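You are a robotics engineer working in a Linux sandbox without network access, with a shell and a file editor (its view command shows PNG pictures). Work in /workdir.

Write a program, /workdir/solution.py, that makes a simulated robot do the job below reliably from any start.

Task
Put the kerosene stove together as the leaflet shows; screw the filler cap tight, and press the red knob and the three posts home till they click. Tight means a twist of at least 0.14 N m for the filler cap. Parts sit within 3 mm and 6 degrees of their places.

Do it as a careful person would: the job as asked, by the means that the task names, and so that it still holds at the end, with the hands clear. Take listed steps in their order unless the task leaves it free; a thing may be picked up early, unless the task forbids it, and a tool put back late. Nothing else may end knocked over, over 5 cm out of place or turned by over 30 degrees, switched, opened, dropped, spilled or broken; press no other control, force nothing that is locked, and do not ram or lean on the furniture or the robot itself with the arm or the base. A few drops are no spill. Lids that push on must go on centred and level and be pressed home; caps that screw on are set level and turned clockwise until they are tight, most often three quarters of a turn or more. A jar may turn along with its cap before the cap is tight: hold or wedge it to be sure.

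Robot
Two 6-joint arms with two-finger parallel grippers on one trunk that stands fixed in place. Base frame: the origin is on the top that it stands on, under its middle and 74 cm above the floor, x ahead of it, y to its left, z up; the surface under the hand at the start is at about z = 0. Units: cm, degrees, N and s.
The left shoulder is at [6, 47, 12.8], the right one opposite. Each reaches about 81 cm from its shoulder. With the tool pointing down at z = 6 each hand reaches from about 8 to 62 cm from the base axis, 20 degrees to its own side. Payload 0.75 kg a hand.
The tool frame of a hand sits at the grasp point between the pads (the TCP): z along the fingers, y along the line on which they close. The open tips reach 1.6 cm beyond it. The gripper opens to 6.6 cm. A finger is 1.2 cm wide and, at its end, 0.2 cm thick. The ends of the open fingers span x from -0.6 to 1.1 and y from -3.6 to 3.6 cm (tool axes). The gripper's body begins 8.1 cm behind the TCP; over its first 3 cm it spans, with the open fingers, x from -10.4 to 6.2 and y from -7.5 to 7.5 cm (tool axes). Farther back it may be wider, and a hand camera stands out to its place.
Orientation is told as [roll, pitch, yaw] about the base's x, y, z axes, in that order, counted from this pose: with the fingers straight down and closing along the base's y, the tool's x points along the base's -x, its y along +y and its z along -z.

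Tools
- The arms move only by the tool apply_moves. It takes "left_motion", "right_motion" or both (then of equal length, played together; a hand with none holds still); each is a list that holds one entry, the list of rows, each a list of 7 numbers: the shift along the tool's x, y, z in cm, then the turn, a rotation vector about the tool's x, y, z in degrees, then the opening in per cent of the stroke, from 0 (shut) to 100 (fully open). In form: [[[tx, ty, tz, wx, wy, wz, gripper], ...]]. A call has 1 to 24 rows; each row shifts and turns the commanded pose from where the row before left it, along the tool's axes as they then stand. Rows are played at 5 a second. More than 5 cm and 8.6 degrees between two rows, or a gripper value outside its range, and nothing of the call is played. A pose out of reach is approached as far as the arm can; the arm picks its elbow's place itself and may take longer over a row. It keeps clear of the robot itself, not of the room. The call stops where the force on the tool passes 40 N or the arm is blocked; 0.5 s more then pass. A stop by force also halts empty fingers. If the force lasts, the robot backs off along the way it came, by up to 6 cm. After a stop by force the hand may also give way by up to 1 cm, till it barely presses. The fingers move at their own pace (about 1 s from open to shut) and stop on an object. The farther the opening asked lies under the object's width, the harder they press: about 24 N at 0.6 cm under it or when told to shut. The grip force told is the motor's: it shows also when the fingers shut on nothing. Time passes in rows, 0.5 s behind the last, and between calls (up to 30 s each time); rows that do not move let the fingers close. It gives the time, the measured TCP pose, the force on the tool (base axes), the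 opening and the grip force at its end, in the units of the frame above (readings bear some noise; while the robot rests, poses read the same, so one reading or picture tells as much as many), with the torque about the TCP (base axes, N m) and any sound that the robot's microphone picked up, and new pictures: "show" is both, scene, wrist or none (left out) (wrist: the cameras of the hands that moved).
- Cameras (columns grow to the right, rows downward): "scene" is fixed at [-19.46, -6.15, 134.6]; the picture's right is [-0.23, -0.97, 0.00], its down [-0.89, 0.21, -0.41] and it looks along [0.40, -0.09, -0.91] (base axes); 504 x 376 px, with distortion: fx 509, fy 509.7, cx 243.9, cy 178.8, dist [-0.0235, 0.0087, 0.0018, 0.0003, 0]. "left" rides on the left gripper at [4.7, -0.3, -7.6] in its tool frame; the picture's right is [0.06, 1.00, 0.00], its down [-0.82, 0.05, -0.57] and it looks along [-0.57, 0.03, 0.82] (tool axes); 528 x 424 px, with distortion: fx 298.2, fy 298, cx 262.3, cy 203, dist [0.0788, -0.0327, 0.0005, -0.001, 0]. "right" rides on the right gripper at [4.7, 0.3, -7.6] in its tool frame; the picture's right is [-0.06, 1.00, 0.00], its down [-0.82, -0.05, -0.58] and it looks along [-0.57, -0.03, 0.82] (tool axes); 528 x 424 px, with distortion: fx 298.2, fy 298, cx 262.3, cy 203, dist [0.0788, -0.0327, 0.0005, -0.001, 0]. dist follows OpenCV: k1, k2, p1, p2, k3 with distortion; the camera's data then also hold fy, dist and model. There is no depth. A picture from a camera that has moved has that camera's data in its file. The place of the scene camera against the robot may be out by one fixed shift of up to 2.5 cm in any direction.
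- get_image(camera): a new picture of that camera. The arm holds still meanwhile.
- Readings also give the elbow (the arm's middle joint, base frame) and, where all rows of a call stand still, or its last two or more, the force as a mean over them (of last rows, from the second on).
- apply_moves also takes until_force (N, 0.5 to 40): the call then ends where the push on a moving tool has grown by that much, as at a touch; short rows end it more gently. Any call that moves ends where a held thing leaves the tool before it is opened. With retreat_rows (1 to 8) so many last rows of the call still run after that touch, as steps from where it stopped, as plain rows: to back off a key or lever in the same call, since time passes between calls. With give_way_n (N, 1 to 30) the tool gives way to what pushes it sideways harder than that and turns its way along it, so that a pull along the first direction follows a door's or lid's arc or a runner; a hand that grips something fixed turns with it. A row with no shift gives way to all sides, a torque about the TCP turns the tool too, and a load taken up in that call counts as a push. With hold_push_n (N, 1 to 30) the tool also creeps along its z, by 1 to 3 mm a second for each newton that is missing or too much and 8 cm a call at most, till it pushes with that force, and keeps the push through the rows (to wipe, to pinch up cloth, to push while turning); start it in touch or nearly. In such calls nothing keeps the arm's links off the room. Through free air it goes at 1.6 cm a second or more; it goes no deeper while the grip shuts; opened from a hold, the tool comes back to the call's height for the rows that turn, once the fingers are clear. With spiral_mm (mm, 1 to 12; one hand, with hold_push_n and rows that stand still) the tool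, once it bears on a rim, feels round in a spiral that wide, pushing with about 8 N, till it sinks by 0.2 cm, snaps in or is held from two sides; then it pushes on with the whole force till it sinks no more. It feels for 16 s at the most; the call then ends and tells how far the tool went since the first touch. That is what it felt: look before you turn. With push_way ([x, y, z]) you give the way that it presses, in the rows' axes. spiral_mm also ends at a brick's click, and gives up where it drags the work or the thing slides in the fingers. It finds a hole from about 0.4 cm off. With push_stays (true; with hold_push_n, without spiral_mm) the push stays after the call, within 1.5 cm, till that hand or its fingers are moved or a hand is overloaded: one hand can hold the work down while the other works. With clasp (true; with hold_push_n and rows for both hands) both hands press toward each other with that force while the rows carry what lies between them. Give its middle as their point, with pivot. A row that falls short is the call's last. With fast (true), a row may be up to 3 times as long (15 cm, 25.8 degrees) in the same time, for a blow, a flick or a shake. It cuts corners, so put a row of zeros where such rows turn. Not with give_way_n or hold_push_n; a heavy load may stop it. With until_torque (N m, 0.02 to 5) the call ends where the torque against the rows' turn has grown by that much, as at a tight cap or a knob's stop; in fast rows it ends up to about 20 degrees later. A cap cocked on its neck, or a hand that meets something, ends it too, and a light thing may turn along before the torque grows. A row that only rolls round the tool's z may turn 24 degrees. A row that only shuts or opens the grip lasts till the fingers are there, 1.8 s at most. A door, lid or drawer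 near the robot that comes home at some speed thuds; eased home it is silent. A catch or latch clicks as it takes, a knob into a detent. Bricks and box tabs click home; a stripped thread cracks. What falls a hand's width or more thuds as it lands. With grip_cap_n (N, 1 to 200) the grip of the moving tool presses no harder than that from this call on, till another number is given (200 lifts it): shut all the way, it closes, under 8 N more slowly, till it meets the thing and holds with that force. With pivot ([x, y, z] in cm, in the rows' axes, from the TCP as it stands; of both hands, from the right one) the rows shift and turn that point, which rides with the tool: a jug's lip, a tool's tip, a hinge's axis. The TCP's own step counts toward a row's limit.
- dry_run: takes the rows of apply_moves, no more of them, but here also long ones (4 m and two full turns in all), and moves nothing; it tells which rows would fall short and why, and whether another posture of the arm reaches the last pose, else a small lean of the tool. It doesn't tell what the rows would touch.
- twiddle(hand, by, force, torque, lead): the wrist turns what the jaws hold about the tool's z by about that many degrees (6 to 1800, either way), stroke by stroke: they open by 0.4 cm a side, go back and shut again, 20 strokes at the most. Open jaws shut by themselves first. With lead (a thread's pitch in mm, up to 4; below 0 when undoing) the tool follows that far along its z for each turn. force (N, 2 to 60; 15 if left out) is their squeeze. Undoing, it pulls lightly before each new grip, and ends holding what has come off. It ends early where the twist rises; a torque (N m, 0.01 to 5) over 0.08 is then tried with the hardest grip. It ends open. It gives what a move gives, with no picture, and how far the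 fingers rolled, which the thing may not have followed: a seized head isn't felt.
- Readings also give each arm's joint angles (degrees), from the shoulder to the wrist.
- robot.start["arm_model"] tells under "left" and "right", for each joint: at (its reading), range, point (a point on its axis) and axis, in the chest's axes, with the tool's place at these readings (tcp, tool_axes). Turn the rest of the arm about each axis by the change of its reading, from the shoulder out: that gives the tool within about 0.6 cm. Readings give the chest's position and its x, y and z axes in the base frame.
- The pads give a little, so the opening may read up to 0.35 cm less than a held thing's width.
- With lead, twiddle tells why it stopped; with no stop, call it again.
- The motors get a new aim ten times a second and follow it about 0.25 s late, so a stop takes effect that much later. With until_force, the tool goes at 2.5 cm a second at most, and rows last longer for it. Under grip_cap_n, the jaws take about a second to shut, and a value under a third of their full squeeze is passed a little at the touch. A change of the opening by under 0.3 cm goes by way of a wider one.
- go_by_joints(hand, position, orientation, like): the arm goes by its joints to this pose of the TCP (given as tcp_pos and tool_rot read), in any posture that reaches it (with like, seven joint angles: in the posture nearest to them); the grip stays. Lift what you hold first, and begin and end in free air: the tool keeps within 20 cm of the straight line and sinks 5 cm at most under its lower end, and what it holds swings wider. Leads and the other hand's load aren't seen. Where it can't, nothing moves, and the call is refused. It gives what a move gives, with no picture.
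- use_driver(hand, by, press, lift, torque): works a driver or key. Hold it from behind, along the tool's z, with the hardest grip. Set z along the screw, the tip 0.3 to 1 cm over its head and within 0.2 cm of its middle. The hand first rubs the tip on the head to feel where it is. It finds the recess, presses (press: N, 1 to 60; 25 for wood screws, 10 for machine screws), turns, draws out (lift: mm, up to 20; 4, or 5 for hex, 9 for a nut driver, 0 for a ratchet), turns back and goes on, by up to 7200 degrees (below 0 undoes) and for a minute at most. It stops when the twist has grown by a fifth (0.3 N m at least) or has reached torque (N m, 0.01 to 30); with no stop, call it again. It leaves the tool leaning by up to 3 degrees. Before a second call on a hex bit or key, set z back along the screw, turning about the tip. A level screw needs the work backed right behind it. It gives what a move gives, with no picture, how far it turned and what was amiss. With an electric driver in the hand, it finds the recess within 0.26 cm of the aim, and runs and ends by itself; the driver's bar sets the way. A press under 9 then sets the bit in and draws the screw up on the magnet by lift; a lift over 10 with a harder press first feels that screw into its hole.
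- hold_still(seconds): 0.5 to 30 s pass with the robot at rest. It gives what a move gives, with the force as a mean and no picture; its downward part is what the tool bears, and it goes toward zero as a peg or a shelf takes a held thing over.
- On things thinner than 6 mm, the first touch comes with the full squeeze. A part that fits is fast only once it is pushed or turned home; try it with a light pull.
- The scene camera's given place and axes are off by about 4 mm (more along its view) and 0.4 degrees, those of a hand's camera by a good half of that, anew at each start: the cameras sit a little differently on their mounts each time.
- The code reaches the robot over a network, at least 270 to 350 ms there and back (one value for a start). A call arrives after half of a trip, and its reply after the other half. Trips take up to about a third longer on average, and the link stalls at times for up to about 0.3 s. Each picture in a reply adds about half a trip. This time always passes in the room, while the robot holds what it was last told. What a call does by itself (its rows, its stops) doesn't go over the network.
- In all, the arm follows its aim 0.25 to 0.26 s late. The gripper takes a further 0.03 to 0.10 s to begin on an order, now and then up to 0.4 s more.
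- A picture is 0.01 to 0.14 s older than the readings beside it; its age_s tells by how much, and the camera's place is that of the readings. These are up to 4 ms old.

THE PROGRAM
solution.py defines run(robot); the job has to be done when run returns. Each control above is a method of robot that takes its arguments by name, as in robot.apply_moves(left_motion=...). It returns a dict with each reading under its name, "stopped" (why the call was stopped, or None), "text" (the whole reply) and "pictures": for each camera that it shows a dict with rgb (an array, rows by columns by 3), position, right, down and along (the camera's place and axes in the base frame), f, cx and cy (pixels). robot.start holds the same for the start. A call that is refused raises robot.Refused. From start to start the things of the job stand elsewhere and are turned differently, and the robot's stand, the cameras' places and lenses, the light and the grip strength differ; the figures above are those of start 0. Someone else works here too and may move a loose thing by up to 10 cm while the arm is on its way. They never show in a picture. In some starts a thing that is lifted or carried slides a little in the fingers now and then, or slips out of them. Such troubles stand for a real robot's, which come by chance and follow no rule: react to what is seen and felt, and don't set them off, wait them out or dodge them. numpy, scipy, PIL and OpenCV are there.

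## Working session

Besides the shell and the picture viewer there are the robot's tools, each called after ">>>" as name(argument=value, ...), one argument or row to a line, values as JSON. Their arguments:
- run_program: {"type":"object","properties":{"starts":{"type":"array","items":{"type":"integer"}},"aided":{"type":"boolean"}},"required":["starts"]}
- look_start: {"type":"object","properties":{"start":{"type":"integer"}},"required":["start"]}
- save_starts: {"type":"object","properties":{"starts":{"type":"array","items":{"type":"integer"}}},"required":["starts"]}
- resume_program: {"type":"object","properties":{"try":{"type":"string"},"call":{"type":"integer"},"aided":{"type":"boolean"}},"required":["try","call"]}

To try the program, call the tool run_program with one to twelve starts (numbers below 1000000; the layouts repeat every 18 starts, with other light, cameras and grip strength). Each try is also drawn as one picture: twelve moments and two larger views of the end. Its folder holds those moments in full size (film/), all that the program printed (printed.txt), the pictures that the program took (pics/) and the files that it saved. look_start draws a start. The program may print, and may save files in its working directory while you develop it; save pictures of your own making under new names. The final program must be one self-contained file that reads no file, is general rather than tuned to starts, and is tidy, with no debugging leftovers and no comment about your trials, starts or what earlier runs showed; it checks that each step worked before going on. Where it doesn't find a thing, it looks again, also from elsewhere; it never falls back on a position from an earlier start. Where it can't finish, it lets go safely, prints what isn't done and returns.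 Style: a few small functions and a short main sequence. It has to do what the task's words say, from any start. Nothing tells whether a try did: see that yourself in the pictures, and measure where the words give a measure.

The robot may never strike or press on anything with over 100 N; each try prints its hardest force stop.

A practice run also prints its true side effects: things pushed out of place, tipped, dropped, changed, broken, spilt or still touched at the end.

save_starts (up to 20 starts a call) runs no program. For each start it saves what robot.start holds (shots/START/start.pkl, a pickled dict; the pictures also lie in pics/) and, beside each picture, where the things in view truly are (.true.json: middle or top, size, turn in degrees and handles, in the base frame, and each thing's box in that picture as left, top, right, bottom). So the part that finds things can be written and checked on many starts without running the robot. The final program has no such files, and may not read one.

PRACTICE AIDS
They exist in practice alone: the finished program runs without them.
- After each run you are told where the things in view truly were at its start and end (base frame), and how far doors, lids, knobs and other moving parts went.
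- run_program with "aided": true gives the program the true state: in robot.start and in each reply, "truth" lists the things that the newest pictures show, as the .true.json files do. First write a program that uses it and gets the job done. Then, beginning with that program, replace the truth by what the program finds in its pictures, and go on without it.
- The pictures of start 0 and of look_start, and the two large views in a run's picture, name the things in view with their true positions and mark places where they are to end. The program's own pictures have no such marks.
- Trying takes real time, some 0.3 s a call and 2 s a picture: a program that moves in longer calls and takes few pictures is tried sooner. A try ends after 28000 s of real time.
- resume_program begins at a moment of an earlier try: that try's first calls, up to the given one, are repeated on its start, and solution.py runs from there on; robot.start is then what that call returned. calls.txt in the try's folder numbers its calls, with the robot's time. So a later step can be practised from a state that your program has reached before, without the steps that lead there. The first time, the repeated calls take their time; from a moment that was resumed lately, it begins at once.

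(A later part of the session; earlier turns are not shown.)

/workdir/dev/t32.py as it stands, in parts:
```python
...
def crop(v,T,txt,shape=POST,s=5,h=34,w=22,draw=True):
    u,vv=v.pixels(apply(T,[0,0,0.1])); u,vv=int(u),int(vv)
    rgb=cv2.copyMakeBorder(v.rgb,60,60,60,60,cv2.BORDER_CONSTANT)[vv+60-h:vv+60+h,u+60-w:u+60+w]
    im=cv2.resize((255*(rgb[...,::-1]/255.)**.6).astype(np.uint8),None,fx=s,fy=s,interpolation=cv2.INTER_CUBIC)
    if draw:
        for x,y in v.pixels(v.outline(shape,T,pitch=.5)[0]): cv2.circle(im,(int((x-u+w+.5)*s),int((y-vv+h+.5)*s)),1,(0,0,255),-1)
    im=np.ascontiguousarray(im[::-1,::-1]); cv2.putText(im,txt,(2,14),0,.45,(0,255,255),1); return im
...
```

>>> run_program(
  starts=[164,165,166,167,168,169,170,171,172,173,174,175],
)

```text
start 164: the program ran to its end; ended at 1340 s after 683 calls; force stops 0; side effects: none; picture: runs/047_start164/film.png
truly, at the start (base frame, cm): stove tank middle [32.2, -23.6, 4.3], turned -89.0 degrees; wick tube middle [18.5, 8.5, 3.1], turned 60.0 degrees; wick tube middle [15.9, 4.2, 3.1], turned 60.0 degrees; wick tube middle [13.4, -0.1, 3.1], turned 60.0 degrees; wick tube middle [10.9, -4.5, 3.1], turned 60.0 degrees; wick tube middle [19.8, 1.9, 3.1], turned 60.0 degrees; wick tube middle [17.3, -2.4, 3.1], turned 60.0 degrees; burner plate middle [40.1, -3.9, 1.0], turned -91.0 degrees; narrow sleeve middle [35.1, 7.4, 3.6], turned 88.0 degrees; wide sleeve middle [53.5, -62.9, 3.6], turned 108.0 degrees; heat shield middle [20.8, -59.2, 3.0], turned 93.0 degrees; flame spreader middle [47.3, -20.0, 1.2], turned 95.0 degrees; pot ring middle [39.5, -45.0, 1.2], turned -90.0 degrees; steel post middle [25.9, 2.4, 7.2], turned 60.0 degrees; steel post middle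 [22.9, -2.8, 7.2], turned 60.0 degrees; steel post middle [19.8, -8.0, 7.2], turned 60.0 degrees
truly, at the end (base frame, cm): stove tank middle [32.2, -23.6, 4.3], turned -89.0 degrees; burner plate middle [32.2, -23.7, 9.6], turned -149.0 degrees; narrow sleeve middle [32.2, -23.6, 12.5], turned 71.0 degrees; wide sleeve middle [32.2, -23.6, 12.5], turned -89.0 degrees; heat shield middle [32.2, -23.7, 11.9], turned -161.0 degrees; flame spreader middle [32.1, -23.6, 16.6], turned 35.0 degrees; pot ring middle [32.1, -23.6, 18.4], turned 31.0 degrees; steel post middle [24.1, -23.8, 11.7], turned -13.0 degrees; steel post middle [36.4, -30.6, 11.7], turned 108.0 degrees; steel post middle [36.1, -16.5, 11.7], turned -42.0 degrees; wick knob middle [28.4, -30.6, 6.4], turned 82.0 degrees; cinnamon cup middle [40.7, 42.5, 2.0], turned 90.0 degrees; coriander cup middle [32.3, 42.2, 2.0], turned 90.0 degrees; cardamom cup middle [32.7, 34.2, 2.0], turned 90.0 degrees; cup lid middle [41.0, 34.3, 0.6], turned 90.0 degrees; round spice box middle [33.5, 59.0, 1.8], turned -90.0 degrees

start 165: the program ran to its end; ended at 1429 s after 726 calls; force stops 0; side effects: none; picture: runs/047_start165/film.png
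truly, at the start (base frame, cm): stove tank middle [33.0, -18.0, 4.3], turned -90.0 degrees; wick tube middle [24.5, 12.1, 3.1], turned 85.0 degrees; wick tube middle [24.0, 7.1, 3.1], turned 85.0 degrees; wick tube middle [23.6, 2.2, 3.1], turned 85.0 degrees; wick tube middle [23.1, -2.8, 3.1], turned 85.0 degrees; wick tube middle [28.5, 6.7, 3.1], turned 85.0 degrees; wick tube middle [28.0, 1.7, 3.1], turned 85.0 degrees; burner plate middle [45.2, 0.9, 1.0], turned -88.0 degrees; narrow sleeve middle [43.5, 14.3, 3.6], turned 92.0 degrees; wide sleeve middle [42.3, -55.4, 3.6], turned 93.0 degrees; heat shield middle [21.7, -56.7, 3.0], turned 88.0 degrees; flame spreader middle [48.4, -14.0, 1.2], turned 107.0 degrees; pot ring middle [41.5, -39.3, 1.2], turned -91.0 degrees; steel post middle [33.8, 9.8, 7.2], turned 85.0 degrees; steel post middle [33.2, 3.8, 7.2], turned 85.0 degrees; steel post middle [32.7, -2.2, 7.2], turned 85.0 degrees
truly, at the end (base frame, cm): stove tank middle [33.0, -18.0, 4.3], turned -90.0 degrees; wick tube middle [30.0, -19.7, 7.6], turned 77.0 degrees; wick tube middle [30.1, -16.3, 7.6], turned 60.0 degrees; burner plate middle [33.0, -18.0, 9.6], turned -151.0 degrees; narrow sleeve middle [32.9, -18.1, 12.5], turned 92.0 degrees; wide sleeve middle [32.9, -18.0, 12.5], turned 138.0 degrees; heat shield middle [32.9, -18.1, 11.9], turned 178.0 degrees; flame spreader middle [32.9, -18.0, 16.6], turned 64.0 degrees; pot ring middle [33.0, -17.9, 18.4], turned 30.0 degrees; steel post middle [24.9, -18.0, 11.7], turned 16.0 degrees; steel post middle [37.0, -25.0, 11.7], turned 151.0 degrees; steel post middle [37.0, -11.0, 11.7], turned 91.0 degrees; filler cap middle [29.0, -11.2, 6.2], turned -25.0 degrees; wick knob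 middle [29.0, -24.9, 6.4], turned 101.0 degrees; cinnamon cup middle [40.7, 47.5, 2.0], turned 90.0 degrees; coriander cup middle [32.3, 47.2, 2.0], turned 90.0 degrees

start 166: the program ran to its end; ended at 1369 s after 681 calls; force stops 0; side effects: none; picture: runs/047_start166/film.png
truly, at the start (base frame, cm): stove tank middle [33.0, -18.0, 4.3], turned -90.0 degrees; wick tube middle [17.4, 14.3, 3.1], turned 65.0 degrees; wick tube middle [15.3, 9.8, 3.1], turned 65.0 degrees; wick tube middle [13.1, 5.3, 3.1], turned 65.0 degrees; wick tube middle [11.0, 0.7, 3.1], turned 65.0 degrees; wick tube middle [19.3, 7.9, 3.1], turned 65.0 degrees; wick tube middle [17.2, 3.3, 3.1], turned 65.0 degrees; burner plate middle [39.6, 0.9, 1.0], turned -89.0 degrees; narrow sleeve middle [39.7, 13.3, 3.6], turned 83.0 degrees; wide sleeve middle [43.5, -58.7, 3.6], turned 79.0 degrees; heat shield middle [27.3, -56.7, 3.0], turned 99.0 degrees; flame spreader middle [48.4, -22.3, 1.2], turned 82.0 degrees; pot ring middle [38.7, -39.4, 1.2], turned -90.0 degrees; steel post middle [25.3, 8.9, 7.2], turned 65.0 degrees; steel post middle [22.8, 3.5, 7.2], turned 65.0 degrees; steel post middle [20.2, -1.9, 7.2], turned 65.0 degrees
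truly, at the end (base frame, cm): stove tank middle [33.1, -17.9, 4.3], turned -91.0 degrees; burner plate middle [33.2, -18.0, 9.6], turned -92.0 degrees; narrow sleeve middle [33.2, -17.9, 12.5], turned 81.0 degrees; wide sleeve middle [33.1, -17.9, 12.5], turned -117.0 degrees; heat shield middle [33.2, -17.9, 11.9], turned 175.0 degrees; flame spreader middle [33.1, -17.9, 16.6], turned 141.0 degrees; pot ring middle [33.1, -17.8, 18.4], turned 29.0 degrees; steel post middle [25.0, -17.8, 11.7], turned 0.0 degrees; steel post middle [37.0, -24.9, 11.7], turned 119.0 degrees; filler cap middle [29.2, -11.0, 6.2], turned 36.0 degrees; wick knob middle [29.0, -24.7, 6.4], turned 110.0 degrees; cinnamon cup middle [40.7, 47.5, 2.0], turned 90.0 degrees; coriander cup middle [32.3, 47.2, 2.0], turned 90.0 degrees; cardamom cup middle [32.7, 39.2, 2.0], turned 90.0 degrees; cup lid middle [41.0, 39.3, 0.6], turned 90.0 degrees; chilli cup middle [24.0, 48.0, 2.0], turned 90.0 degrees

start 167: the program ran to its end; ended at 1379 s after 673 calls; force stops 0; side effects: none; picture: runs/047_start167/film.png
truly, at the start (base frame, cm): stove tank middle [31.5, -18.6, 4.3], turned -88.0 degrees; wick tube middle [19.2, 16.5, 3.1], turned 72.0 degrees; wick tube middle [17.7, 11.7, 3.1], turned 72.0 degrees; wick tube middle [16.1, 7.0, 3.1], turned 72.0 degrees; wick tube middle [14.5, 2.2, 3.1], turned 72.0 degrees; wick tube middle [21.9, 10.3, 3.1], turned 72.0 degrees; wick tube middle [20.4, 5.6, 3.1], turned 72.0 degrees; burner plate middle [43.9, 1.3, 1.0], turned -93.0 degrees; narrow sleeve middle [44.7, 15.9, 3.6], turned 78.0 degrees; wide sleeve middle [40.0, -57.9, 3.6], turned 104.0 degrees; heat shield middle [21.9, -56.8, 3.0],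 turned 101.0 degrees; flame spreader middle [49.3, -20.5, 1.2], turned 113.0 degrees; pot ring middle [42.3, -40.8, 1.2], turned -90.0 degrees; steel post middle [27.8, 12.0, 7.2], turned 72.0 degrees; steel post middle [25.9, 6.3, 7.2], turned 72.0 degrees; steel post middle [24.0, 0.7, 7.2], turned 72.0 degrees
truly, at the end (base frame, cm): stove tank middle [31.5, -18.6, 4.3], turned -88.0 degrees; burner plate middle [31.5, -18.6, 9.6], turned -89.0 degrees; narrow sleeve middle [31.5, -18.7, 12.5], turned 94.0 degrees; wide sleeve middle [31.4, -18.6, 12.5], turned 14.0 degrees; heat shield middle [31.5, -18.6, 11.9], turned -154.0 degrees; flame spreader middle [31.5, -18.6, 16.6], turned 103.0 degrees; pot ring middle [31.5, -18.6, 18.4], turned 32.0 degrees; steel post middle [23.4, -18.8, 11.7], turned 2.0 degrees; steel post middle [35.8, -25.5, 11.7], turned 122.0 degrees; filler cap middle [27.4, -11.9, 6.2], turned 14.0 degrees; cinnamon cup middle [40.7, 47.5, 2.0], turned 90.0 degrees; coriander cup middle [32.3, 47.2, 2.0], turned 90.0 degrees; cardamom cup middle [32.7, 39.2, 2.0], turned 90.0 degrees; cup lid middle [41.0, 39.3, 0.6], turned 90.0 degrees; chilli cup middle [24.0, 48.0, 2.0], turned 90.0 degrees; pepper cup middle [24.5, 39.5, 2.0], turned 90.0 degrees

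start 168: the program ran to its end; ended at 1196 s after 600 calls; force stops 0; side effects: none; picture: runs/047_start168/film.png
truly, at the start (base frame, cm): stove tank middle [33.0, -28.0, 4.3], turned -90.0 degrees; burner plate middle [42.1, -9.7, 1.0], turned -83.0 degrees; narrow sleeve middle [34.9, 6.4, 3.6], turned 82.0 degrees; wide sleeve middle [36.7, -67.1, 3.6], turned 83.0 degrees; heat shield middle [20.7, -63.9, 3.0], turned 90.0 degrees; flame spreader middle [48.7, -25.8, 1.2], turned 88.0 degrees; pot ring middle [40.9, -49.7, 1.2], turned -91.0 degrees; steel post middle [26.7, -0.2, 7.2], turned 93.0 degrees; steel post middle [27.1, -6.1, 7.2], turned 93.0 degrees; steel post middle [27.4, -12.1, 7.2], turned 93.0 degrees; filler cap middle [14.6, -35.6, 0.9], turned 62.0 degrees; wick knob middle [23.5, -51.6, 1.0], turned 110.0 degrees; cinnamon cup middle [40.7, 37.5, 2.0], turned 90.0 degrees; coriander cup middle [32.3, 37.2, 2.0], turned 90.0 degrees; round spice box middle [33.5, 54.0, 1.8], turned -90.0 degrees; chilli cup middle [24.0, 38.0, 2.0], turned 90.0 degrees
truly, at the end (base frame, cm): stove tank middle [33.0, -28.0, 4.3], turned -90.0 degrees; burner plate middle [32.9, -28.1, 9.6], turned -30.0 degrees; narrow sleeve middle [32.9, -28.0, 12.5], turned 96.0 degrees; wide sleeve middle [33.0, -28.0, 12.5], turned 115.0 degrees; heat shield middle [33.0, -28.0, 11.9], turned 167.0 degrees; flame spreader middle [32.9, -28.1, 16.6], turned 44.0 degrees; pot ring middle [33.1, -28.0, 18.4], turned -90.0 degrees; steel post middle [24.9, -28.1, 11.7], turned 31.0 degrees; steel post middle [37.0, -35.0, 11.7], turned 151.0 degrees; filler cap middle [29.0, -21.2, 6.2], turned 33.0 degrees; cinnamon cup middle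 [40.7, 37.5, 2.0], turned 90.0 degrees; coriander cup middle [32.3, 37.2, 2.0], turned 90.0 degrees; round spice box middle [33.5, 54.0, 1.8], turned -90.0 degrees; chilli cup middle [24.0, 38.0, 2.0], turned 90.0 degrees; cardamom cup middle [32.7, 29.2, 2.0], turned 90.0 degrees; cup lid middle [41.0, 29.3, 0.6], turned 90.0 degrees

start 169: the program ran to its end; ended at 1369 s after 690 calls; force stops 0; side effects: none; picture: runs/047_start169/film.png
truly, at the start (base frame, cm): stove tank middle [34.1, -18.3, 4.3], turned -91.0 degrees; wick tube middle [18.7, 15.2, 3.1], turned 68.0 degrees; wick tube middle [16.8, 10.6, 3.1], turned 68.0 degrees; wick tube middle [15.0, 5.9, 3.1], turned 68.0 degrees; wick tube middle [13.1, 1.3, 3.1], turned 68.0 degrees; wick tube middle [21.0, 8.9, 3.1], turned 68.0 degrees; wick tube middle [19.1, 4.3, 3.1], turned 68.0 degrees; burner plate middle [42.8, 0.9, 1.0], turned -97.0 degrees; narrow sleeve middle [40.6, 16.7, 3.6], turned 107.0 degrees; wide sleeve middle [38.1, -57.5, 3.6], turned 68.0 degrees; heat shield middle [22.2, -54.9, 3.0], turned 68.0 degrees; flame spreader middle [49.4, -22.5, 1.2], turned 101.0 degrees; pot ring middle [39.5, -40.0, 1.2], turned -90.0 degrees; steel post middle [26.9, 10.3, 7.2], turned 68.0 degrees; steel post middle [24.7, 4.7, 7.2], turned 68.0 degrees; steel post middle [22.5, -0.8, 7.2], turned 68.0 degrees
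truly, at the end (base frame, cm): stove tank middle [33.9, -18.4, 4.3], turned -90.0 degrees; burner plate middle [33.9, -18.4, 9.6], turned -150.0 degrees; narrow sleeve middle [33.9, -18.5, 12.5], turned 123.0 degrees; wide sleeve middle [33.9, -18.4, 12.5], turned 83.0 degrees; heat shield middle [33.9, -18.4, 11.9], turned 175.0 degrees; flame spreader middle [33.9, -18.5, 16.6], turned 84.0 degrees; pot ring middle [33.8, -18.4, 18.4], turned 30.0 degrees; steel post middle [25.8, -18.4, 11.7], turned 1.0 degrees; steel post middle [38.0, -25.4, 11.7], turned 120.0 degrees; steel post middle [38.0, -11.4, 11.7], turned 2.0 degrees; filler cap middle [30.0, -11.6, 6.2], turned 75.0 degrees; cinnamon cup middle [40.7, 47.5, 2.0], turned 90.0 degrees; coriander cup middle [32.3, 47.2, 2.0], turned 90.0 degrees; cardamom cup middle [32.7, 39.2, 2.0], turned 90.0 degrees; cup lid middle [41.0, 39.3, 0.6], turned 90.0 degrees; chilli cup middle [24.0, 48.0, 2.0], turned 90.0 degrees

start 170: the program ran to its end; ended at 1461 s after 729 calls; force stops 0; side effects: none; picture: runs/047_start170/film.png
truly, at the start (base frame, cm): stove tank middle [32.8, -23.7, 4.3], turned -91.0 degrees; wick tube middle [21.1, 11.3, 3.1], turned 85.0 degrees; wick tube middle [20.6, 6.3, 3.1], turned 85.0 degrees; wick tube middle [20.2, 1.3, 3.1], turned 85.0 degrees; wick tube middle [19.8, -3.7, 3.1], turned 85.0 degrees; wick tube middle [25.1, 5.9, 3.1], turned 85.0 degrees; wick tube middle [24.7, 0.9, 3.1], turned 85.0 degrees; burner plate middle [45.9, -4.4, 1.0], turned -87.0 degrees; narrow sleeve middle [42.1, 8.9, 3.6], turned 117.0 degrees; wide sleeve middle [45.6, -61.5, 3.6], turned 80.0 degrees; heat shield middle [22.6, -56.0, 3.0], turned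 75.0 degrees; flame spreader middle [49.6, -26.7, 1.2], turned 107.0 degrees; pot ring middle [39.5, -45.0, 1.2], turned -90.0 degrees; steel post middle [30.4, 9.0, 7.2], turned 85.0 degrees; steel post middle [29.9, 3.0, 7.2], turned 85.0 degrees; steel post middle [29.4, -3.0, 7.2], turned 85.0 degrees
truly, at the end (base frame, cm): stove tank middle [32.8, -23.6, 4.3], turned -91.0 degrees; wick tube middle [32.9, -20.2, 7.6], turned -76.0 degrees; wick tube middle [35.8, -22.0, 7.6], turned 44.0 degrees; burner plate middle [32.7, -23.7, 9.6], turned -91.0 degrees; narrow sleeve middle [32.8, -23.7, 12.5], turned 71.0 degrees; wide sleeve middle [32.8, -23.8, 12.5], turned 20.0 degrees; heat shield middle [32.8, -23.6, 11.9], turned -179.0 degrees; flame spreader middle [32.8, -23.7, 16.6], turned 77.0 degrees; pot ring middle [32.7, -23.6, 18.4], turned 30.0 degrees; steel post middle [24.7, -23.5, 11.7], turned 15.0 degrees; steel post middle [36.7, -30.7, 11.7], turned 133.0 degrees; steel post middle [36.9, -16.7, 11.7], turned -18.0 degrees; cinnamon cup middle [40.7, 42.5, 2.0], turned 90.0 degrees; coriander cup middle [32.3, 42.2, 2.0], turned 90.0 degrees; cardamom cup middle [32.7, 34.2, 2.0], turned 90.0 degrees; cup lid middle [41.0, 34.3, 0.6], turned 90.0 degrees

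start 171: the program ran to its end; ended at 1309 s after 652 calls; force stops 0; side effects: none; picture: runs/047_start171/film.png
truly, at the start (base frame, cm): stove tank middle [33.0, -18.0, 4.3], turned -90.0 degrees; wick tube middle [24.0, 12.9, 3.1], turned 79.0 degrees; wick tube middle [23.1, 8.0, 3.1], turned 79.0 degrees; wick tube middle [22.2, 3.1, 3.1], turned 79.0 degrees; wick tube middle [21.3, -1.8, 3.1], turned 79.0 degrees; wick tube middle [27.5, 7.2, 3.1], turned 79.0 degrees; wick tube middle [26.6, 2.2, 3.1], turned 79.0 degrees; burner plate middle [45.0, 0.3, 1.0], turned -87.0 degrees; narrow sleeve middle [44.7, 14.7, 3.6], turned 60.0 degrees; wide sleeve middle [39.9, -57.9, 3.6], turned 78.0 degrees; heat shield middle [22.1, -55.6, 3.0], turned 120.0 degrees; flame spreader middle [48.6, -23.6, 1.2], turned 69.0 degrees; pot ring middle [39.5, -40.0, 1.2], turned -90.0 degrees; steel post middle [33.1, 9.7, 7.2], turned 79.0 degrees; steel post middle [32.0, 3.8, 7.2], turned 79.0 degrees; steel post middle [30.9, -2.1, 7.2], turned 79.0 degrees
truly, at the end (base frame, cm): stove tank middle [32.9, -18.1, 4.3], turned -89.0 degrees; wick tube middle [32.9, -21.5, 7.6], turned -163.0 degrees; burner plate middle [32.9, -18.1, 9.6], turned -150.0 degrees; narrow sleeve middle [32.9, -18.2, 12.5], turned 1.0 degrees; wide sleeve middle [32.9, -18.2, 12.5], turned -11.0 degrees; heat shield middle [32.9, -18.2, 11.9], turned -151.0 degrees; flame spreader middle [32.8, -18.1, 16.6], turned 55.0 degrees; pot ring middle [32.8, -18.0, 18.4], turned 31.0 degrees; steel post middle [24.8, -18.2, 11.7], turned 16.0 degrees; steel post middle [37.0, -25.1, 11.7], turned 136.0 degrees; steel post middle [36.9, -11.0, 11.7],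 turned 62.0 degrees; filler cap middle [28.9, -11.3, 6.2], turned 69.0 degrees; wick knob middle [29.0, -25.0, 6.4], turned 108.0 degrees; cinnamon cup middle [40.7, 47.5, 2.0], turned 90.0 degrees; coriander cup middle [32.3, 47.2, 2.0], turned 90.0 degrees; cardamom cup middle [32.7, 39.2, 2.0], turned 90.0 degrees

start 172: the program ran to its end; ended at 1450 s after 747 calls; force stops 0; side effects: none; picture: runs/047_start172/film.png
truly, at the start (base frame, cm): stove tank middle [33.0, -18.0, 4.3], turned -90.0 degrees; wick tube middle [18.5, 16.3, 3.1], turned 85.0 degrees; wick tube middle [18.0, 11.4, 3.1], turned 85.0 degrees; wick tube middle [17.6, 6.4, 3.1], turned 85.0 degrees; wick tube middle [17.2, 1.4, 3.1], turned 85.0 degrees; wick tube middle [22.5, 11.0, 3.1], turned 85.0 degrees; wick tube middle [22.1, 6.0, 3.1], turned 85.0 degrees; burner plate middle [40.5, 1.3, 1.0], turned -91.0 degrees; narrow sleeve middle [43.8, 16.2, 3.6], turned 86.0 degrees; wide sleeve middle [43.7, -58.9, 3.6], turned 83.0 degrees; heat shield middle [24.8, -54.5, 3.0], turned 98.0 degrees; flame spreader middle [48.8, -16.1, 1.2], turned 59.0 degrees; pot ring middle [44.6, -40.3, 1.2], turned -93.0 degrees; steel post middle [27.8, 14.0, 7.2], turned 85.0 degrees; steel post middle [27.3, 8.0, 7.2], turned 85.0 degrees; steel post middle [26.7, 2.1, 7.2], turned 85.0 degrees
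truly, at the end (base frame, cm): stove tank middle [32.9, -18.0, 4.3], turned -90.0 degrees; burner plate middle [32.8, -18.1, 9.6], turned -89.0 degrees; narrow sleeve middle [32.9, -18.1, 12.5], turned 69.0 degrees; wide sleeve middle [32.9, -18.0, 12.5], turned 127.0 degrees; heat shield middle [32.7, -18.1, 11.9], turned 175.0 degrees; flame spreader middle [32.9, -18.1, 16.6], turned 40.0 degrees; pot ring middle [32.9, -18.0, 18.4], turned 30.0 degrees; steel post middle [24.8, -18.1, 11.7], turned 15.0 degrees; steel post middle [37.0, -25.0, 11.7], turned 133.0 degrees; filler cap middle [28.9, -11.2, 6.2], turned 50.0 degrees; cinnamon cup middle [40.7, 47.5, 2.0], turned 90.0 degrees; coriander cup middle [32.3, 47.2, 2.0], turned 90.0 degrees; cardamom cup middle [32.7, 39.2, 2.0], turned 90.0 degrees; cup lid middle [41.0, 39.3, 0.6], turned 90.0 degrees; chilli cup middle [24.0, 48.0, 2.0], turned 90.0 degrees; pepper cup middle [24.5, 39.5, 2.0], turned 90.0 degrees

start 173: the program ran to its end; ended at 1361 s after 699 calls; force stops 0; side effects: none; picture: runs/047_start173/film.png
truly, at the start (base frame, cm): stove tank middle [32.8, -18.6, 4.3], turned -88.0 degrees; wick tube middle [24.2, 10.2, 3.1], turned 92.0 degrees; wick tube middle [24.3, 5.2, 3.1], turned 92.0 degrees; wick tube middle [24.5, 0.2, 3.1], turned 92.0 degrees; wick tube middle [24.6, -4.8, 3.1], turned 92.0 degrees; wick tube middle [28.8, 5.3, 3.1], turned 92.0 degrees; wick tube middle [29.0, 0.3, 3.1], turned 92.0 degrees; burner plate middle [45.2, 0.9, 1.0], turned -94.0 degrees; narrow sleeve middle [42.5, 16.2, 3.6], turned 90.0 degrees; wide sleeve middle [47.1, -58.4, 3.6], turned 106.0 degrees; heat shield middle [23.4, -56.5, 3.0], turned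 94.0 degrees; flame spreader middle [48.8, -16.1, 1.2], turned 80.0 degrees; pot ring middle [39.5, -40.0, 1.2], turned -90.0 degrees; steel post middle [33.7, 8.9, 7.2], turned 92.0 degrees; steel post middle [33.9, 2.9, 7.2], turned 92.0 degrees; steel post middle [34.1, -3.1, 7.2], turned 92.0 degrees
truly, at the end (base frame, cm): stove tank middle [32.7, -18.5, 4.3], turned -88.0 degrees; wick tube middle [35.5, -16.7, 7.6], turned 47.0 degrees; wick tube middle [32.8, -21.9, 7.6], turned -163.0 degrees; burner plate middle [32.6, -18.4, 9.6], turned -147.0 degrees; narrow sleeve middle [32.7, -18.4, 12.5], turned 15.0 degrees; wide sleeve middle [32.7, -18.5, 12.5], turned 121.0 degrees; heat shield middle [32.7, -18.4, 11.9], turned 169.0 degrees; flame spreader middle [32.6, -18.5, 16.6], turned 39.0 degrees; pot ring middle [32.6, -18.4, 18.4], turned 32.0 degrees; steel post middle [24.6, -18.7, 11.7], turned 32.0 degrees; steel post middle [37.0, -25.4, 11.7], turned 167.0 degrees; filler cap middle [28.5, -11.8, 6.2], turned 68.0 degrees; wick knob middle [29.0, -25.4, 6.4], turned -86.0 degrees; cinnamon cup middle [40.7, 47.5, 2.0], turned 90.0 degrees; coriander cup middle [32.3, 47.2, 2.0], turned 90.0 degrees; cardamom cup middle [32.7, 39.2, 2.0], turned 90.0 degrees

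start 174: the program ran to its end; ended at 1231 s after 633 calls; force stops 0; side effects: none; picture: runs/047_start174/film.png
truly, at the start (base frame, cm): stove tank middle [33.0, -28.0, 4.3], turned -90.0 degrees; burner plate middle [43.3, -10.0, 1.0], turned -94.0 degrees; narrow sleeve middle [37.9, 3.0, 3.6], turned 126.0 degrees; wide sleeve middle [41.6, -68.2, 3.6], turned 106.0 degrees; heat shield middle [20.3, -63.4, 3.0], turned 87.0 degrees; flame spreader middle [50.0, -33.9, 1.2], turned 91.0 degrees; pot ring middle [43.0, -50.4, 1.2], turned -88.0 degrees; steel post middle [25.5, 0.1, 7.2], turned 73.0 degrees; steel post middle [23.8, -5.6, 7.2], turned 73.0 degrees; steel post middle [22.0, -11.3, 7.2], turned 73.0 degrees; filler cap middle [22.0, -45.6, 0.9], turned 111.0 degrees; wick knob middle [20.3, -52.0, 1.0], turned 84.0 degrees; cinnamon cup middle [40.7, 37.5, 2.0], turned 90.0 degrees; round spice box middle [33.5, 54.0, 1.8], turned -90.0 degrees; coriander cup middle [32.3, 37.2, 2.0], turned 90.0 degrees; chilli cup middle [24.0, 38.0, 2.0], turned 90.0 degrees
truly, at the end (base frame, cm): stove tank middle [32.9, -28.0, 4.3], turned -90.0 degrees; burner plate middle [32.9, -28.0, 9.6], turned -90.0 degrees; narrow sleeve middle [32.9, -28.0, 12.5], turned -9.0 degrees; wide sleeve middle [32.9, -28.0, 12.5], turned 167.0 degrees; heat shield middle [33.0, -28.0, 11.9], turned 162.0 degrees; flame spreader middle [32.8, -28.1, 16.6], turned 60.0 degrees; pot ring middle [32.9, -28.0, 18.4], turned 30.0 degrees; steel post middle [24.8, -28.1, 11.7], turned 15.0 degrees; steel post middle [37.0, -35.0, 11.7], turned 120.0 degrees; filler cap middle [28.9, -21.2, 6.2], turned 127.0 degrees; cinnamon cup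 middle [40.7, 37.5, 2.0], turned 90.0 degrees; round spice box middle [33.5, 54.0, 1.8], turned -90.0 degrees; coriander cup middle [32.3, 37.2, 2.0], turned 90.0 degrees; chilli cup middle [24.0, 38.0, 2.0], turned 90.0 degrees; cardamom cup middle [32.7, 29.2, 2.0], turned 90.0 degrees; cup lid middle [41.0, 29.3, 0.6], turned 90.0 degrees

start 175: the program ran to its end; ended at 1384 s after 672 calls; force stops 0; side effects: none; picture: runs/047_start175/film.png
truly, at the start (base frame, cm): stove tank middle [32.5, -18.5, 4.3], turned -89.0 degrees; wick tube middle [16.0, 13.9, 3.1], turned 76.0 degrees; wick tube middle [14.8, 9.0, 3.1], turned 76.0 degrees; wick tube middle [13.6, 4.2, 3.1], turned 76.0 degrees; wick tube middle [12.4, -0.7, 3.1], turned 76.0 degrees; wick tube middle [19.2, 7.9, 3.1], turned 76.0 degrees; wick tube middle [18.0, 3.1, 3.1], turned 76.0 degrees; burner plate middle [44.7, -0.5, 1.0], turned -90.0 degrees; narrow sleeve middle [48.8, 11.2, 3.6], turned 127.0 degrees; wide sleeve middle [46.1, -57.4, 3.6], turned 88.0 degrees; heat shield middle [24.3, -55.2, 3.0], turned 105.0 degrees; flame spreader middle [47.5, -22.9, 1.2], turned 92.0 degrees; pot ring middle [42.0, -41.0, 1.2], turned -90.0 degrees; steel post middle [24.9, 10.2, 7.2], turned 76.0 degrees; steel post middle [23.4, 4.3, 7.2], turned 76.0 degrees; steel post middle [22.0, -1.5, 7.2], turned 76.0 degrees
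truly, at the end (base frame, cm): stove tank middle [32.6, -18.4, 4.3], turned -90.0 degrees; burner plate middle [32.6, -18.4, 9.6], turned -90.0 degrees; narrow sleeve middle [32.6, -18.4, 12.5], turned 129.0 degrees; wide sleeve middle [32.6, -18.4, 12.5], turned 119.0 degrees; heat shield middle [32.5, -18.5, 11.9], turned -179.0 degrees; flame spreader middle [32.5, -18.3, 16.6], turned 63.0 degrees; pot ring middle [32.5, -18.3, 18.4], turned 30.0 degrees; steel post middle [24.5, -18.4, 11.7], turned 9.0 degrees; steel post middle [36.6, -25.4, 11.7], turned 121.0 degrees; steel post middle [36.6, -11.3, 11.7], turned 31.0 degrees; wick knob middle [28.6, -25.2, 6.4], turned 104.0 degrees; cinnamon cup middle [40.7, 47.5, 2.0], turned 90.0 degrees; coriander cup middle [32.3, 47.2, 2.0], turned 90.0 degrees; cardamom cup middle [32.7, 39.2, 2.0], turned 90.0 degrees; cup lid middle [41.0, 39.3, 0.6], turned 90.0 degrees; chilli cup middle [24.0, 48.0, 2.0], turned 90.0 degrees
```

```bash
cd /workdir && wc -c runs/047_start*/printed.txt; ls runs/047_start164 runs/047_start164/film; head -5 runs/047_start164/calls.txt; grep -c -i snap runs/047_start*/calls.txt; python3 -c "
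from PIL import Image
import glob
for f in sorted(glob.glob('runs/047_start164/film/*'))+['runs/047_start164/film.png']: print(f, Image.open(f).size)"
```

```text
0 runs/047_start164/printed.txt
0 runs/047_start165/printed.txt
0 runs/047_start166/printed.txt
0 runs/047_start167/printed.txt
0 runs/047_start168/printed.txt
0 runs/047_start169/printed.txt
0 runs/047_start170/printed.txt
0 runs/047_start171/printed.txt
0 runs/047_start172/printed.txt
0 runs/047_start173/printed.txt
0 runs/047_start174/printed.txt
0 runs/047_start175/printed.txt
0 total
runs/047_start164:
calls.txt
film
film.png
pics
printed.txt
solution.py

runs/047_start164/film:
00_0s.png
01_34s.png
02_80s.png
03_137s.png
04_217s.png
05_308s.png
06_477s.png
07_659s.png
08_814s.png
09_951s.png
10_1171s.png
11_1340s.png
1 1.1 s go_by_joints
2 1.5 s dry_run
3 3.5 s apply_moves
4 4.6 s go_by_joints
5 5.0 s dry_run
runs/047_start164/calls.txt:0
runs/047_start165/calls.txt:0
runs/047_start166/calls.txt:0
runs/047_start167/calls.txt:0
runs/047_start168/calls.txt:0
runs/047_start169/calls.txt:0
runs/047_start170/calls.txt:0
runs/047_start171/calls.txt:0
runs/047_start172/calls.txt:0
runs/047_start173/calls.txt:0
runs/047_start174/calls.txt:0
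runs/047_start175/calls.txt:0
runs/047_start164/film/00_0s.png (640, 400)
runs/047_start164/film/01_34s.png (640, 400)
runs/047_start164/film/02_80s.png (640, 400)
runs/047_start164/film/03_137s.png (640, 400)
runs/047_start164/film/04_217s.png (640, 400)
runs/047_start164/film/05_308s.png (640, 400)
runs/047_start164/film/06_477s.png (640, 400)
runs/047_start164/film/07_659s.png (640, 400)
runs/047_start164/film/08_814s.png (640, 400)
runs/047_start164/film/09_951s.png (640, 400)
runs/047_start164/film/10_1171s.png (640, 400)
runs/047_start164/film/11_1340s.png (640, 400)
runs/047_start164/film.png (1280, 1000)
```

View /workdir/runs/047_start166/film.png

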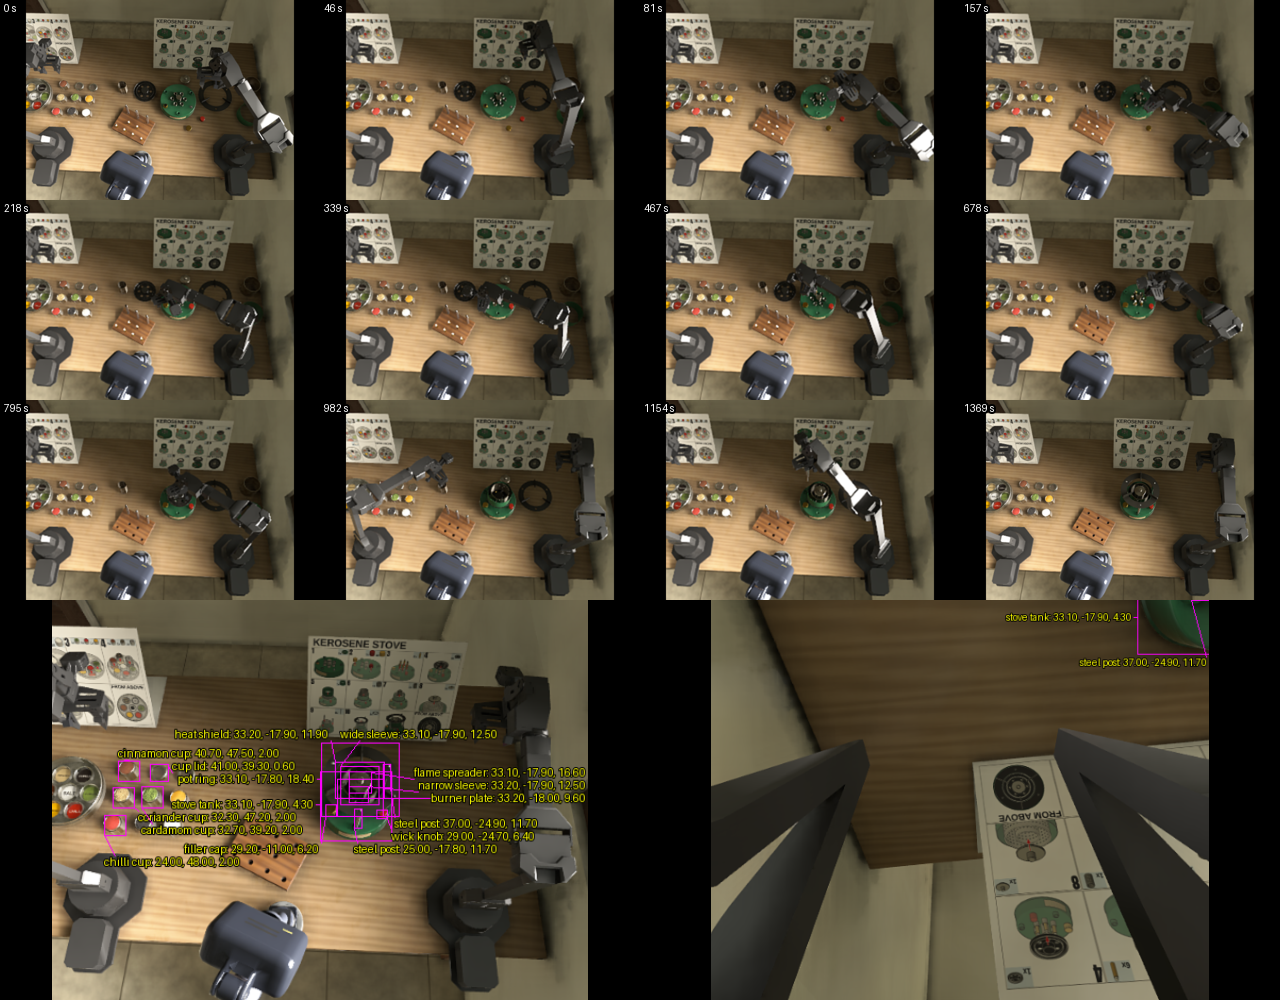

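```bash
cd /workdir && ls runs/047_start166/pics | tail -4 && python3 - <<'E'
from PIL import Image, ImageDraw
import glob
runs=sorted(glob.glob('runs/047_start*'))
W=Image.new('RGB',(4*480,3*400)); V=Image.new('RGB',(4*480,3*386))
for i,r in enumerate(runs):
    im=Image.open(sorted(glob.glob(r+'/film/*'))[-1]).crop((150,60,600,400)).resize((480,400))
    ImageDraw.Draw(im).text((5,5),r[-3:],fill='yellow'); W.paste(im,(i%4*480,i//4*400))
    p=sorted(glob.glob(r+'/pics/*right*.png')+glob.glob(r+'/pics/*right*.jpg'))[-1]
    im=Image.open(p).convert('RGB').resize((480,386))
    ImageDraw.Draw(im).text((5,5),r[-3:],fill='yellow'); V.paste(im,(i%4*480,i//4*386))
W.save('dev/last047.png'); V.save('dev/lastwrist047.png')
E
```

```text
721_right.json
721_right.png
735_right.json
735_right.png
```

View /workdir/dev/last047.png

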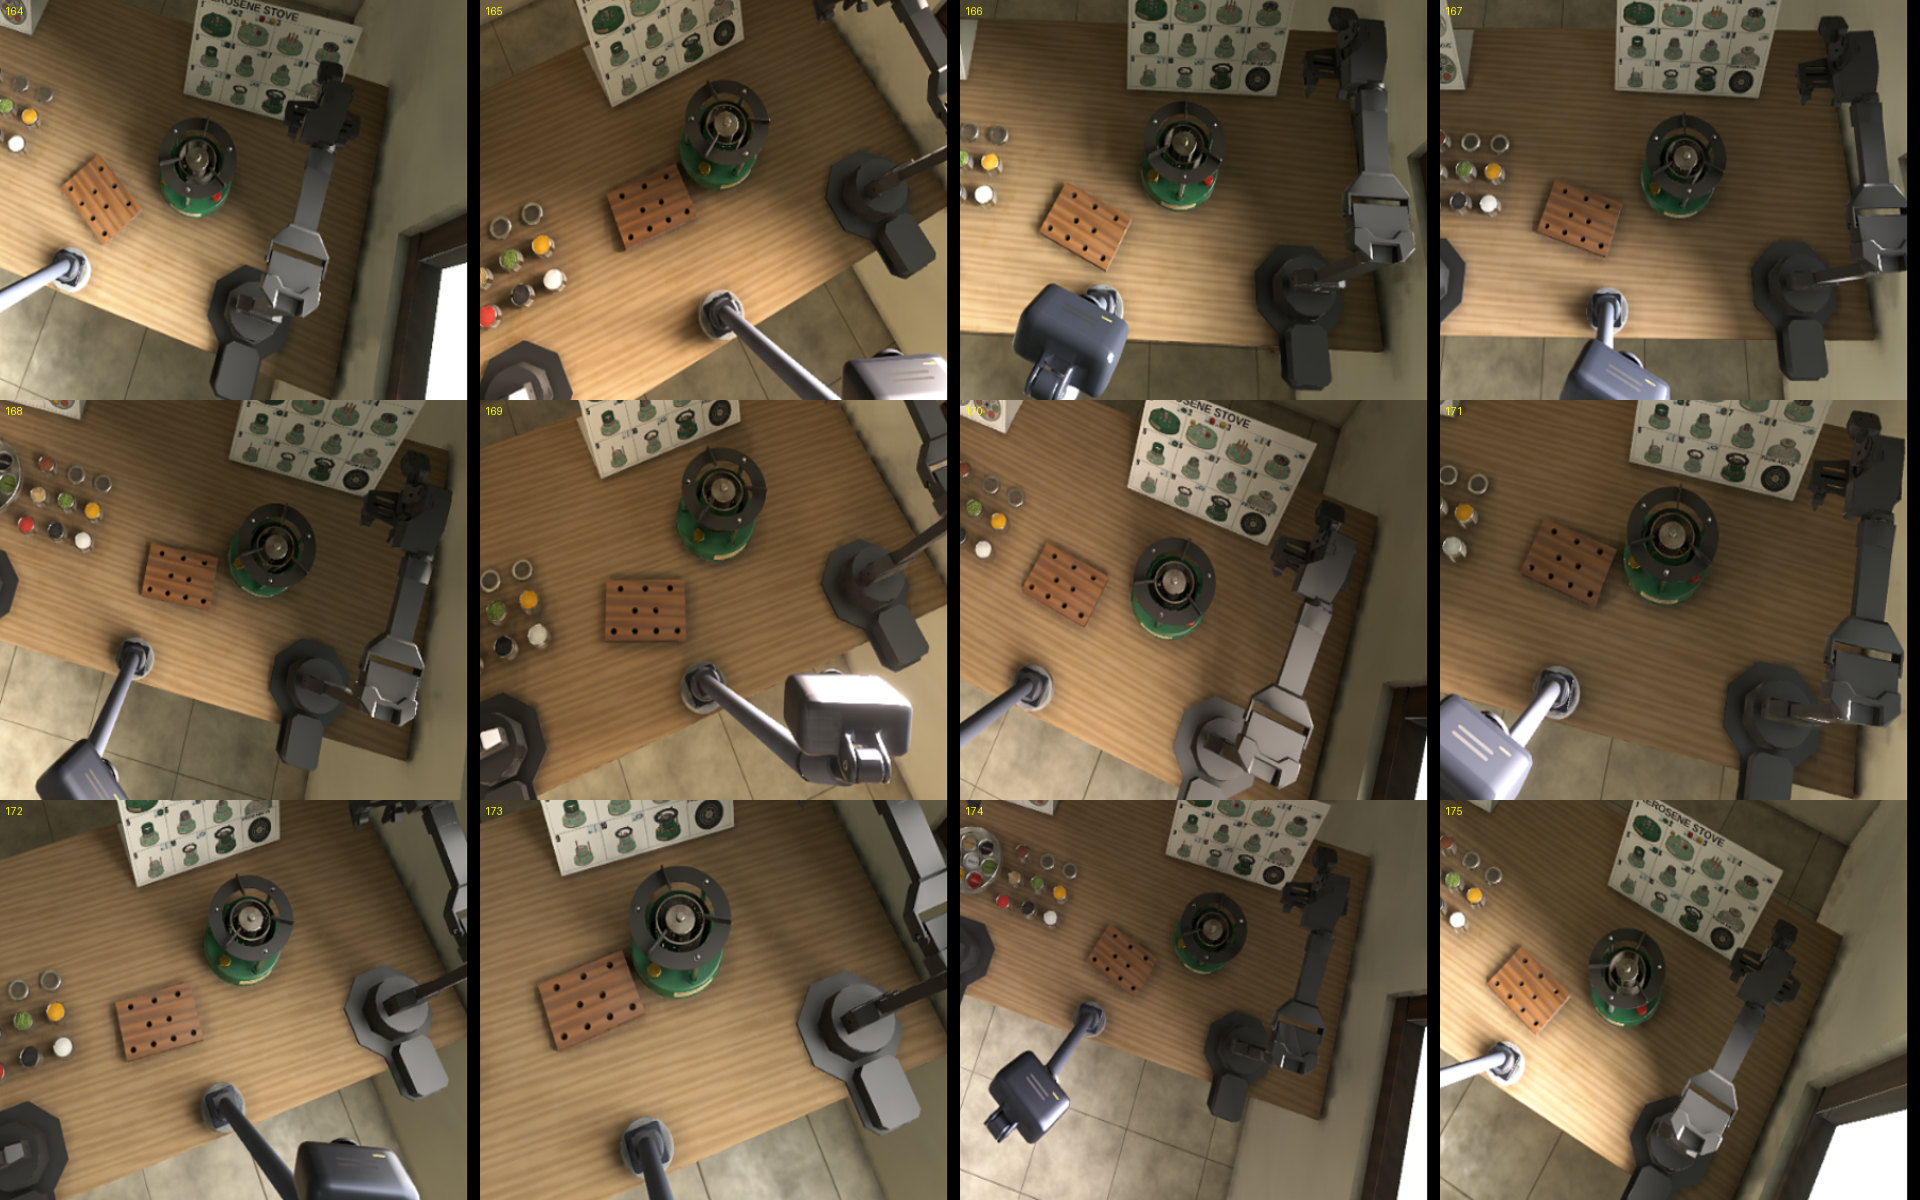

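View /workdir/dev/lastwrist047.png

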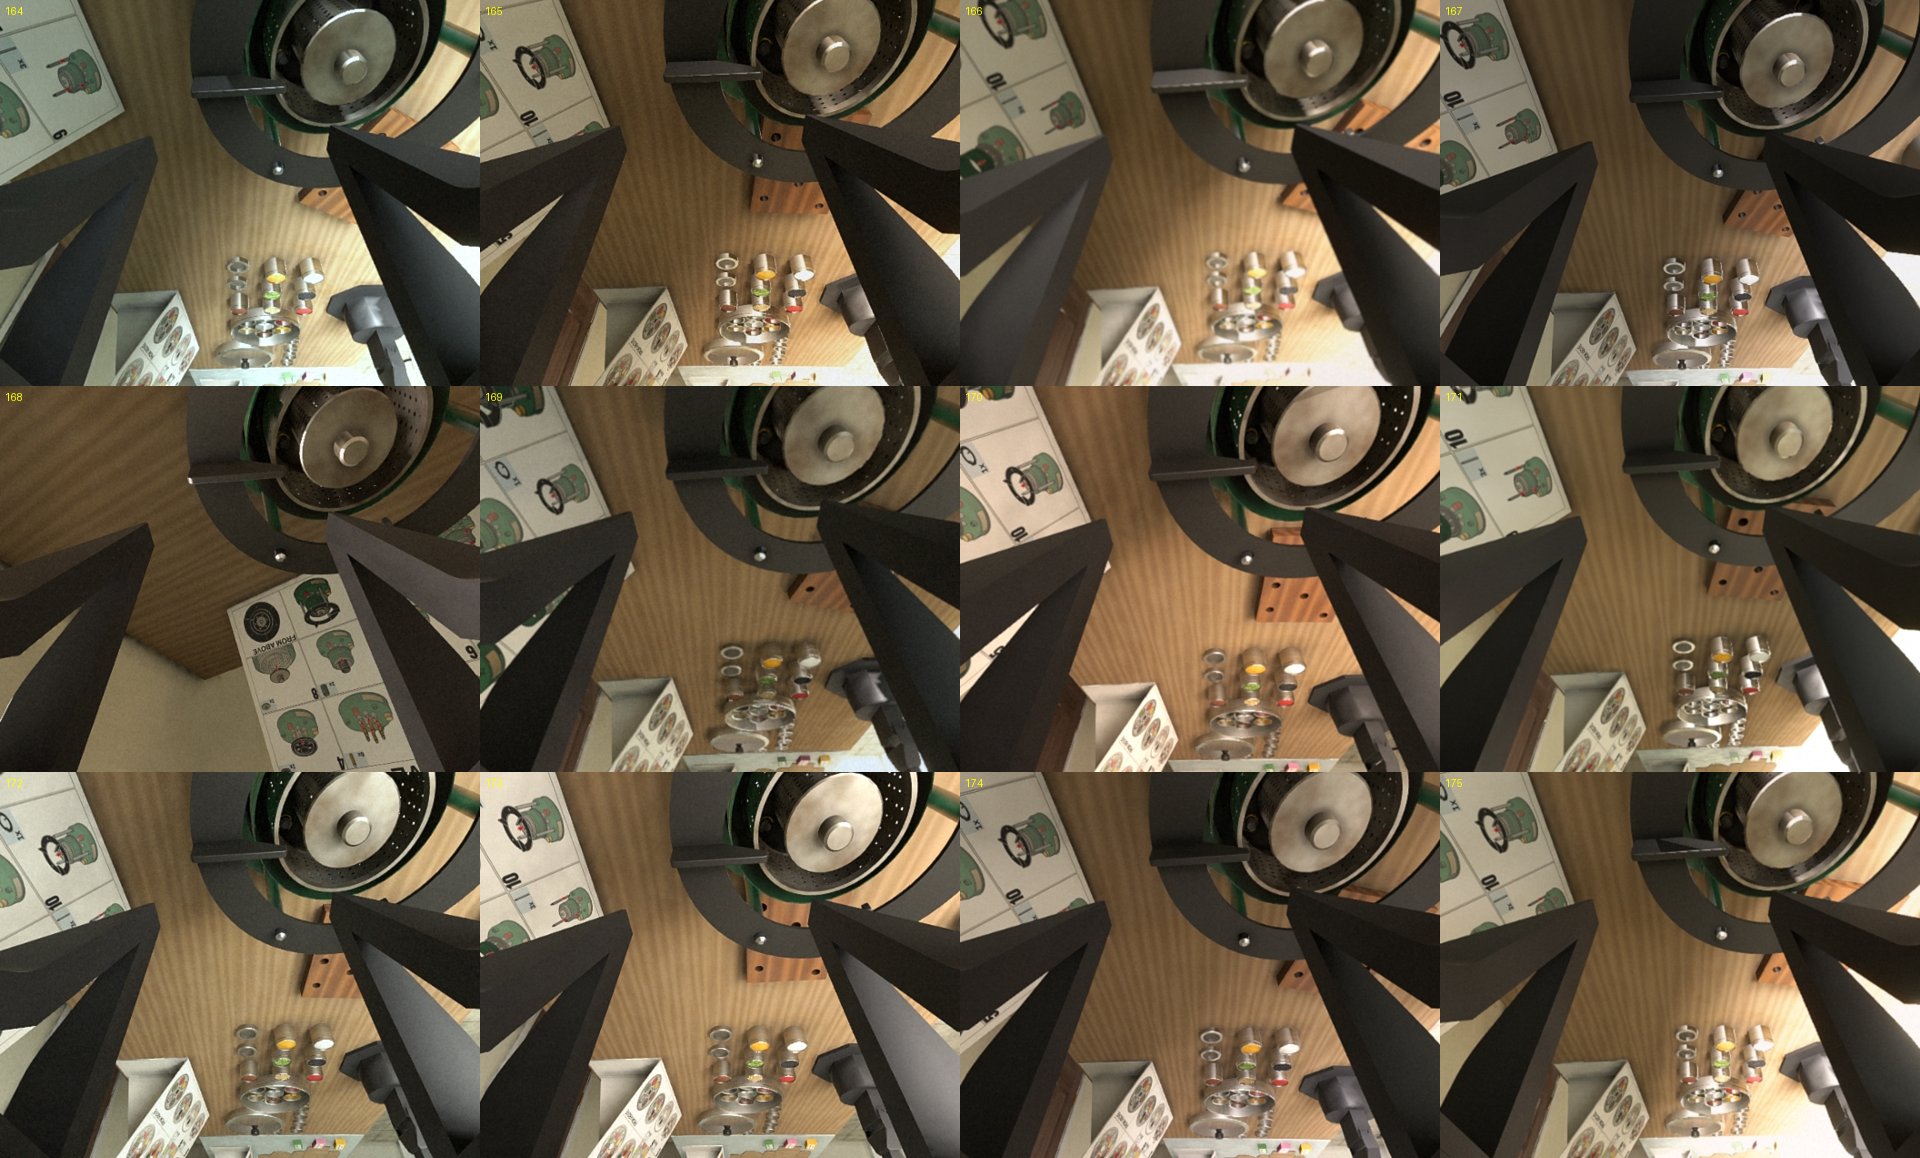

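```bash
cd /workdir && md5sum solution.py runs/047_start175/solution.py && grep -h TROUBLE runs/046_start*/log.txt | sed 's/^\[[^]]*\] //' | sort | uniq -c; echo; grep -l "caught on a rim" runs/046_start*/log.txt | wc -l; grep -c "left the fingers" runs/046_start*/log.txt | grep -v ':0'
```

```text
5bddc5b04eef026bed0be696d5c6b1cc  solution.py
5bddc5b04eef026bed0be696d5c6b1cc  runs/047_start175/solution.py
      1 TROUBLE the cap is not where it was
      1 TROUBLE the fingers missed the cap
      1 TROUBLE the fingers missed the wide sleeve
      1 TROUBLE the knob has caught on a rim
      2 TROUBLE the knob is not where it was
      2 TROUBLE the plate has not gone home
     13 TROUBLE the post has caught on a rim
     24 TROUBLE the tube has caught on a rim
      1 TROUBLE the wide sleeve is not where it was

9
```

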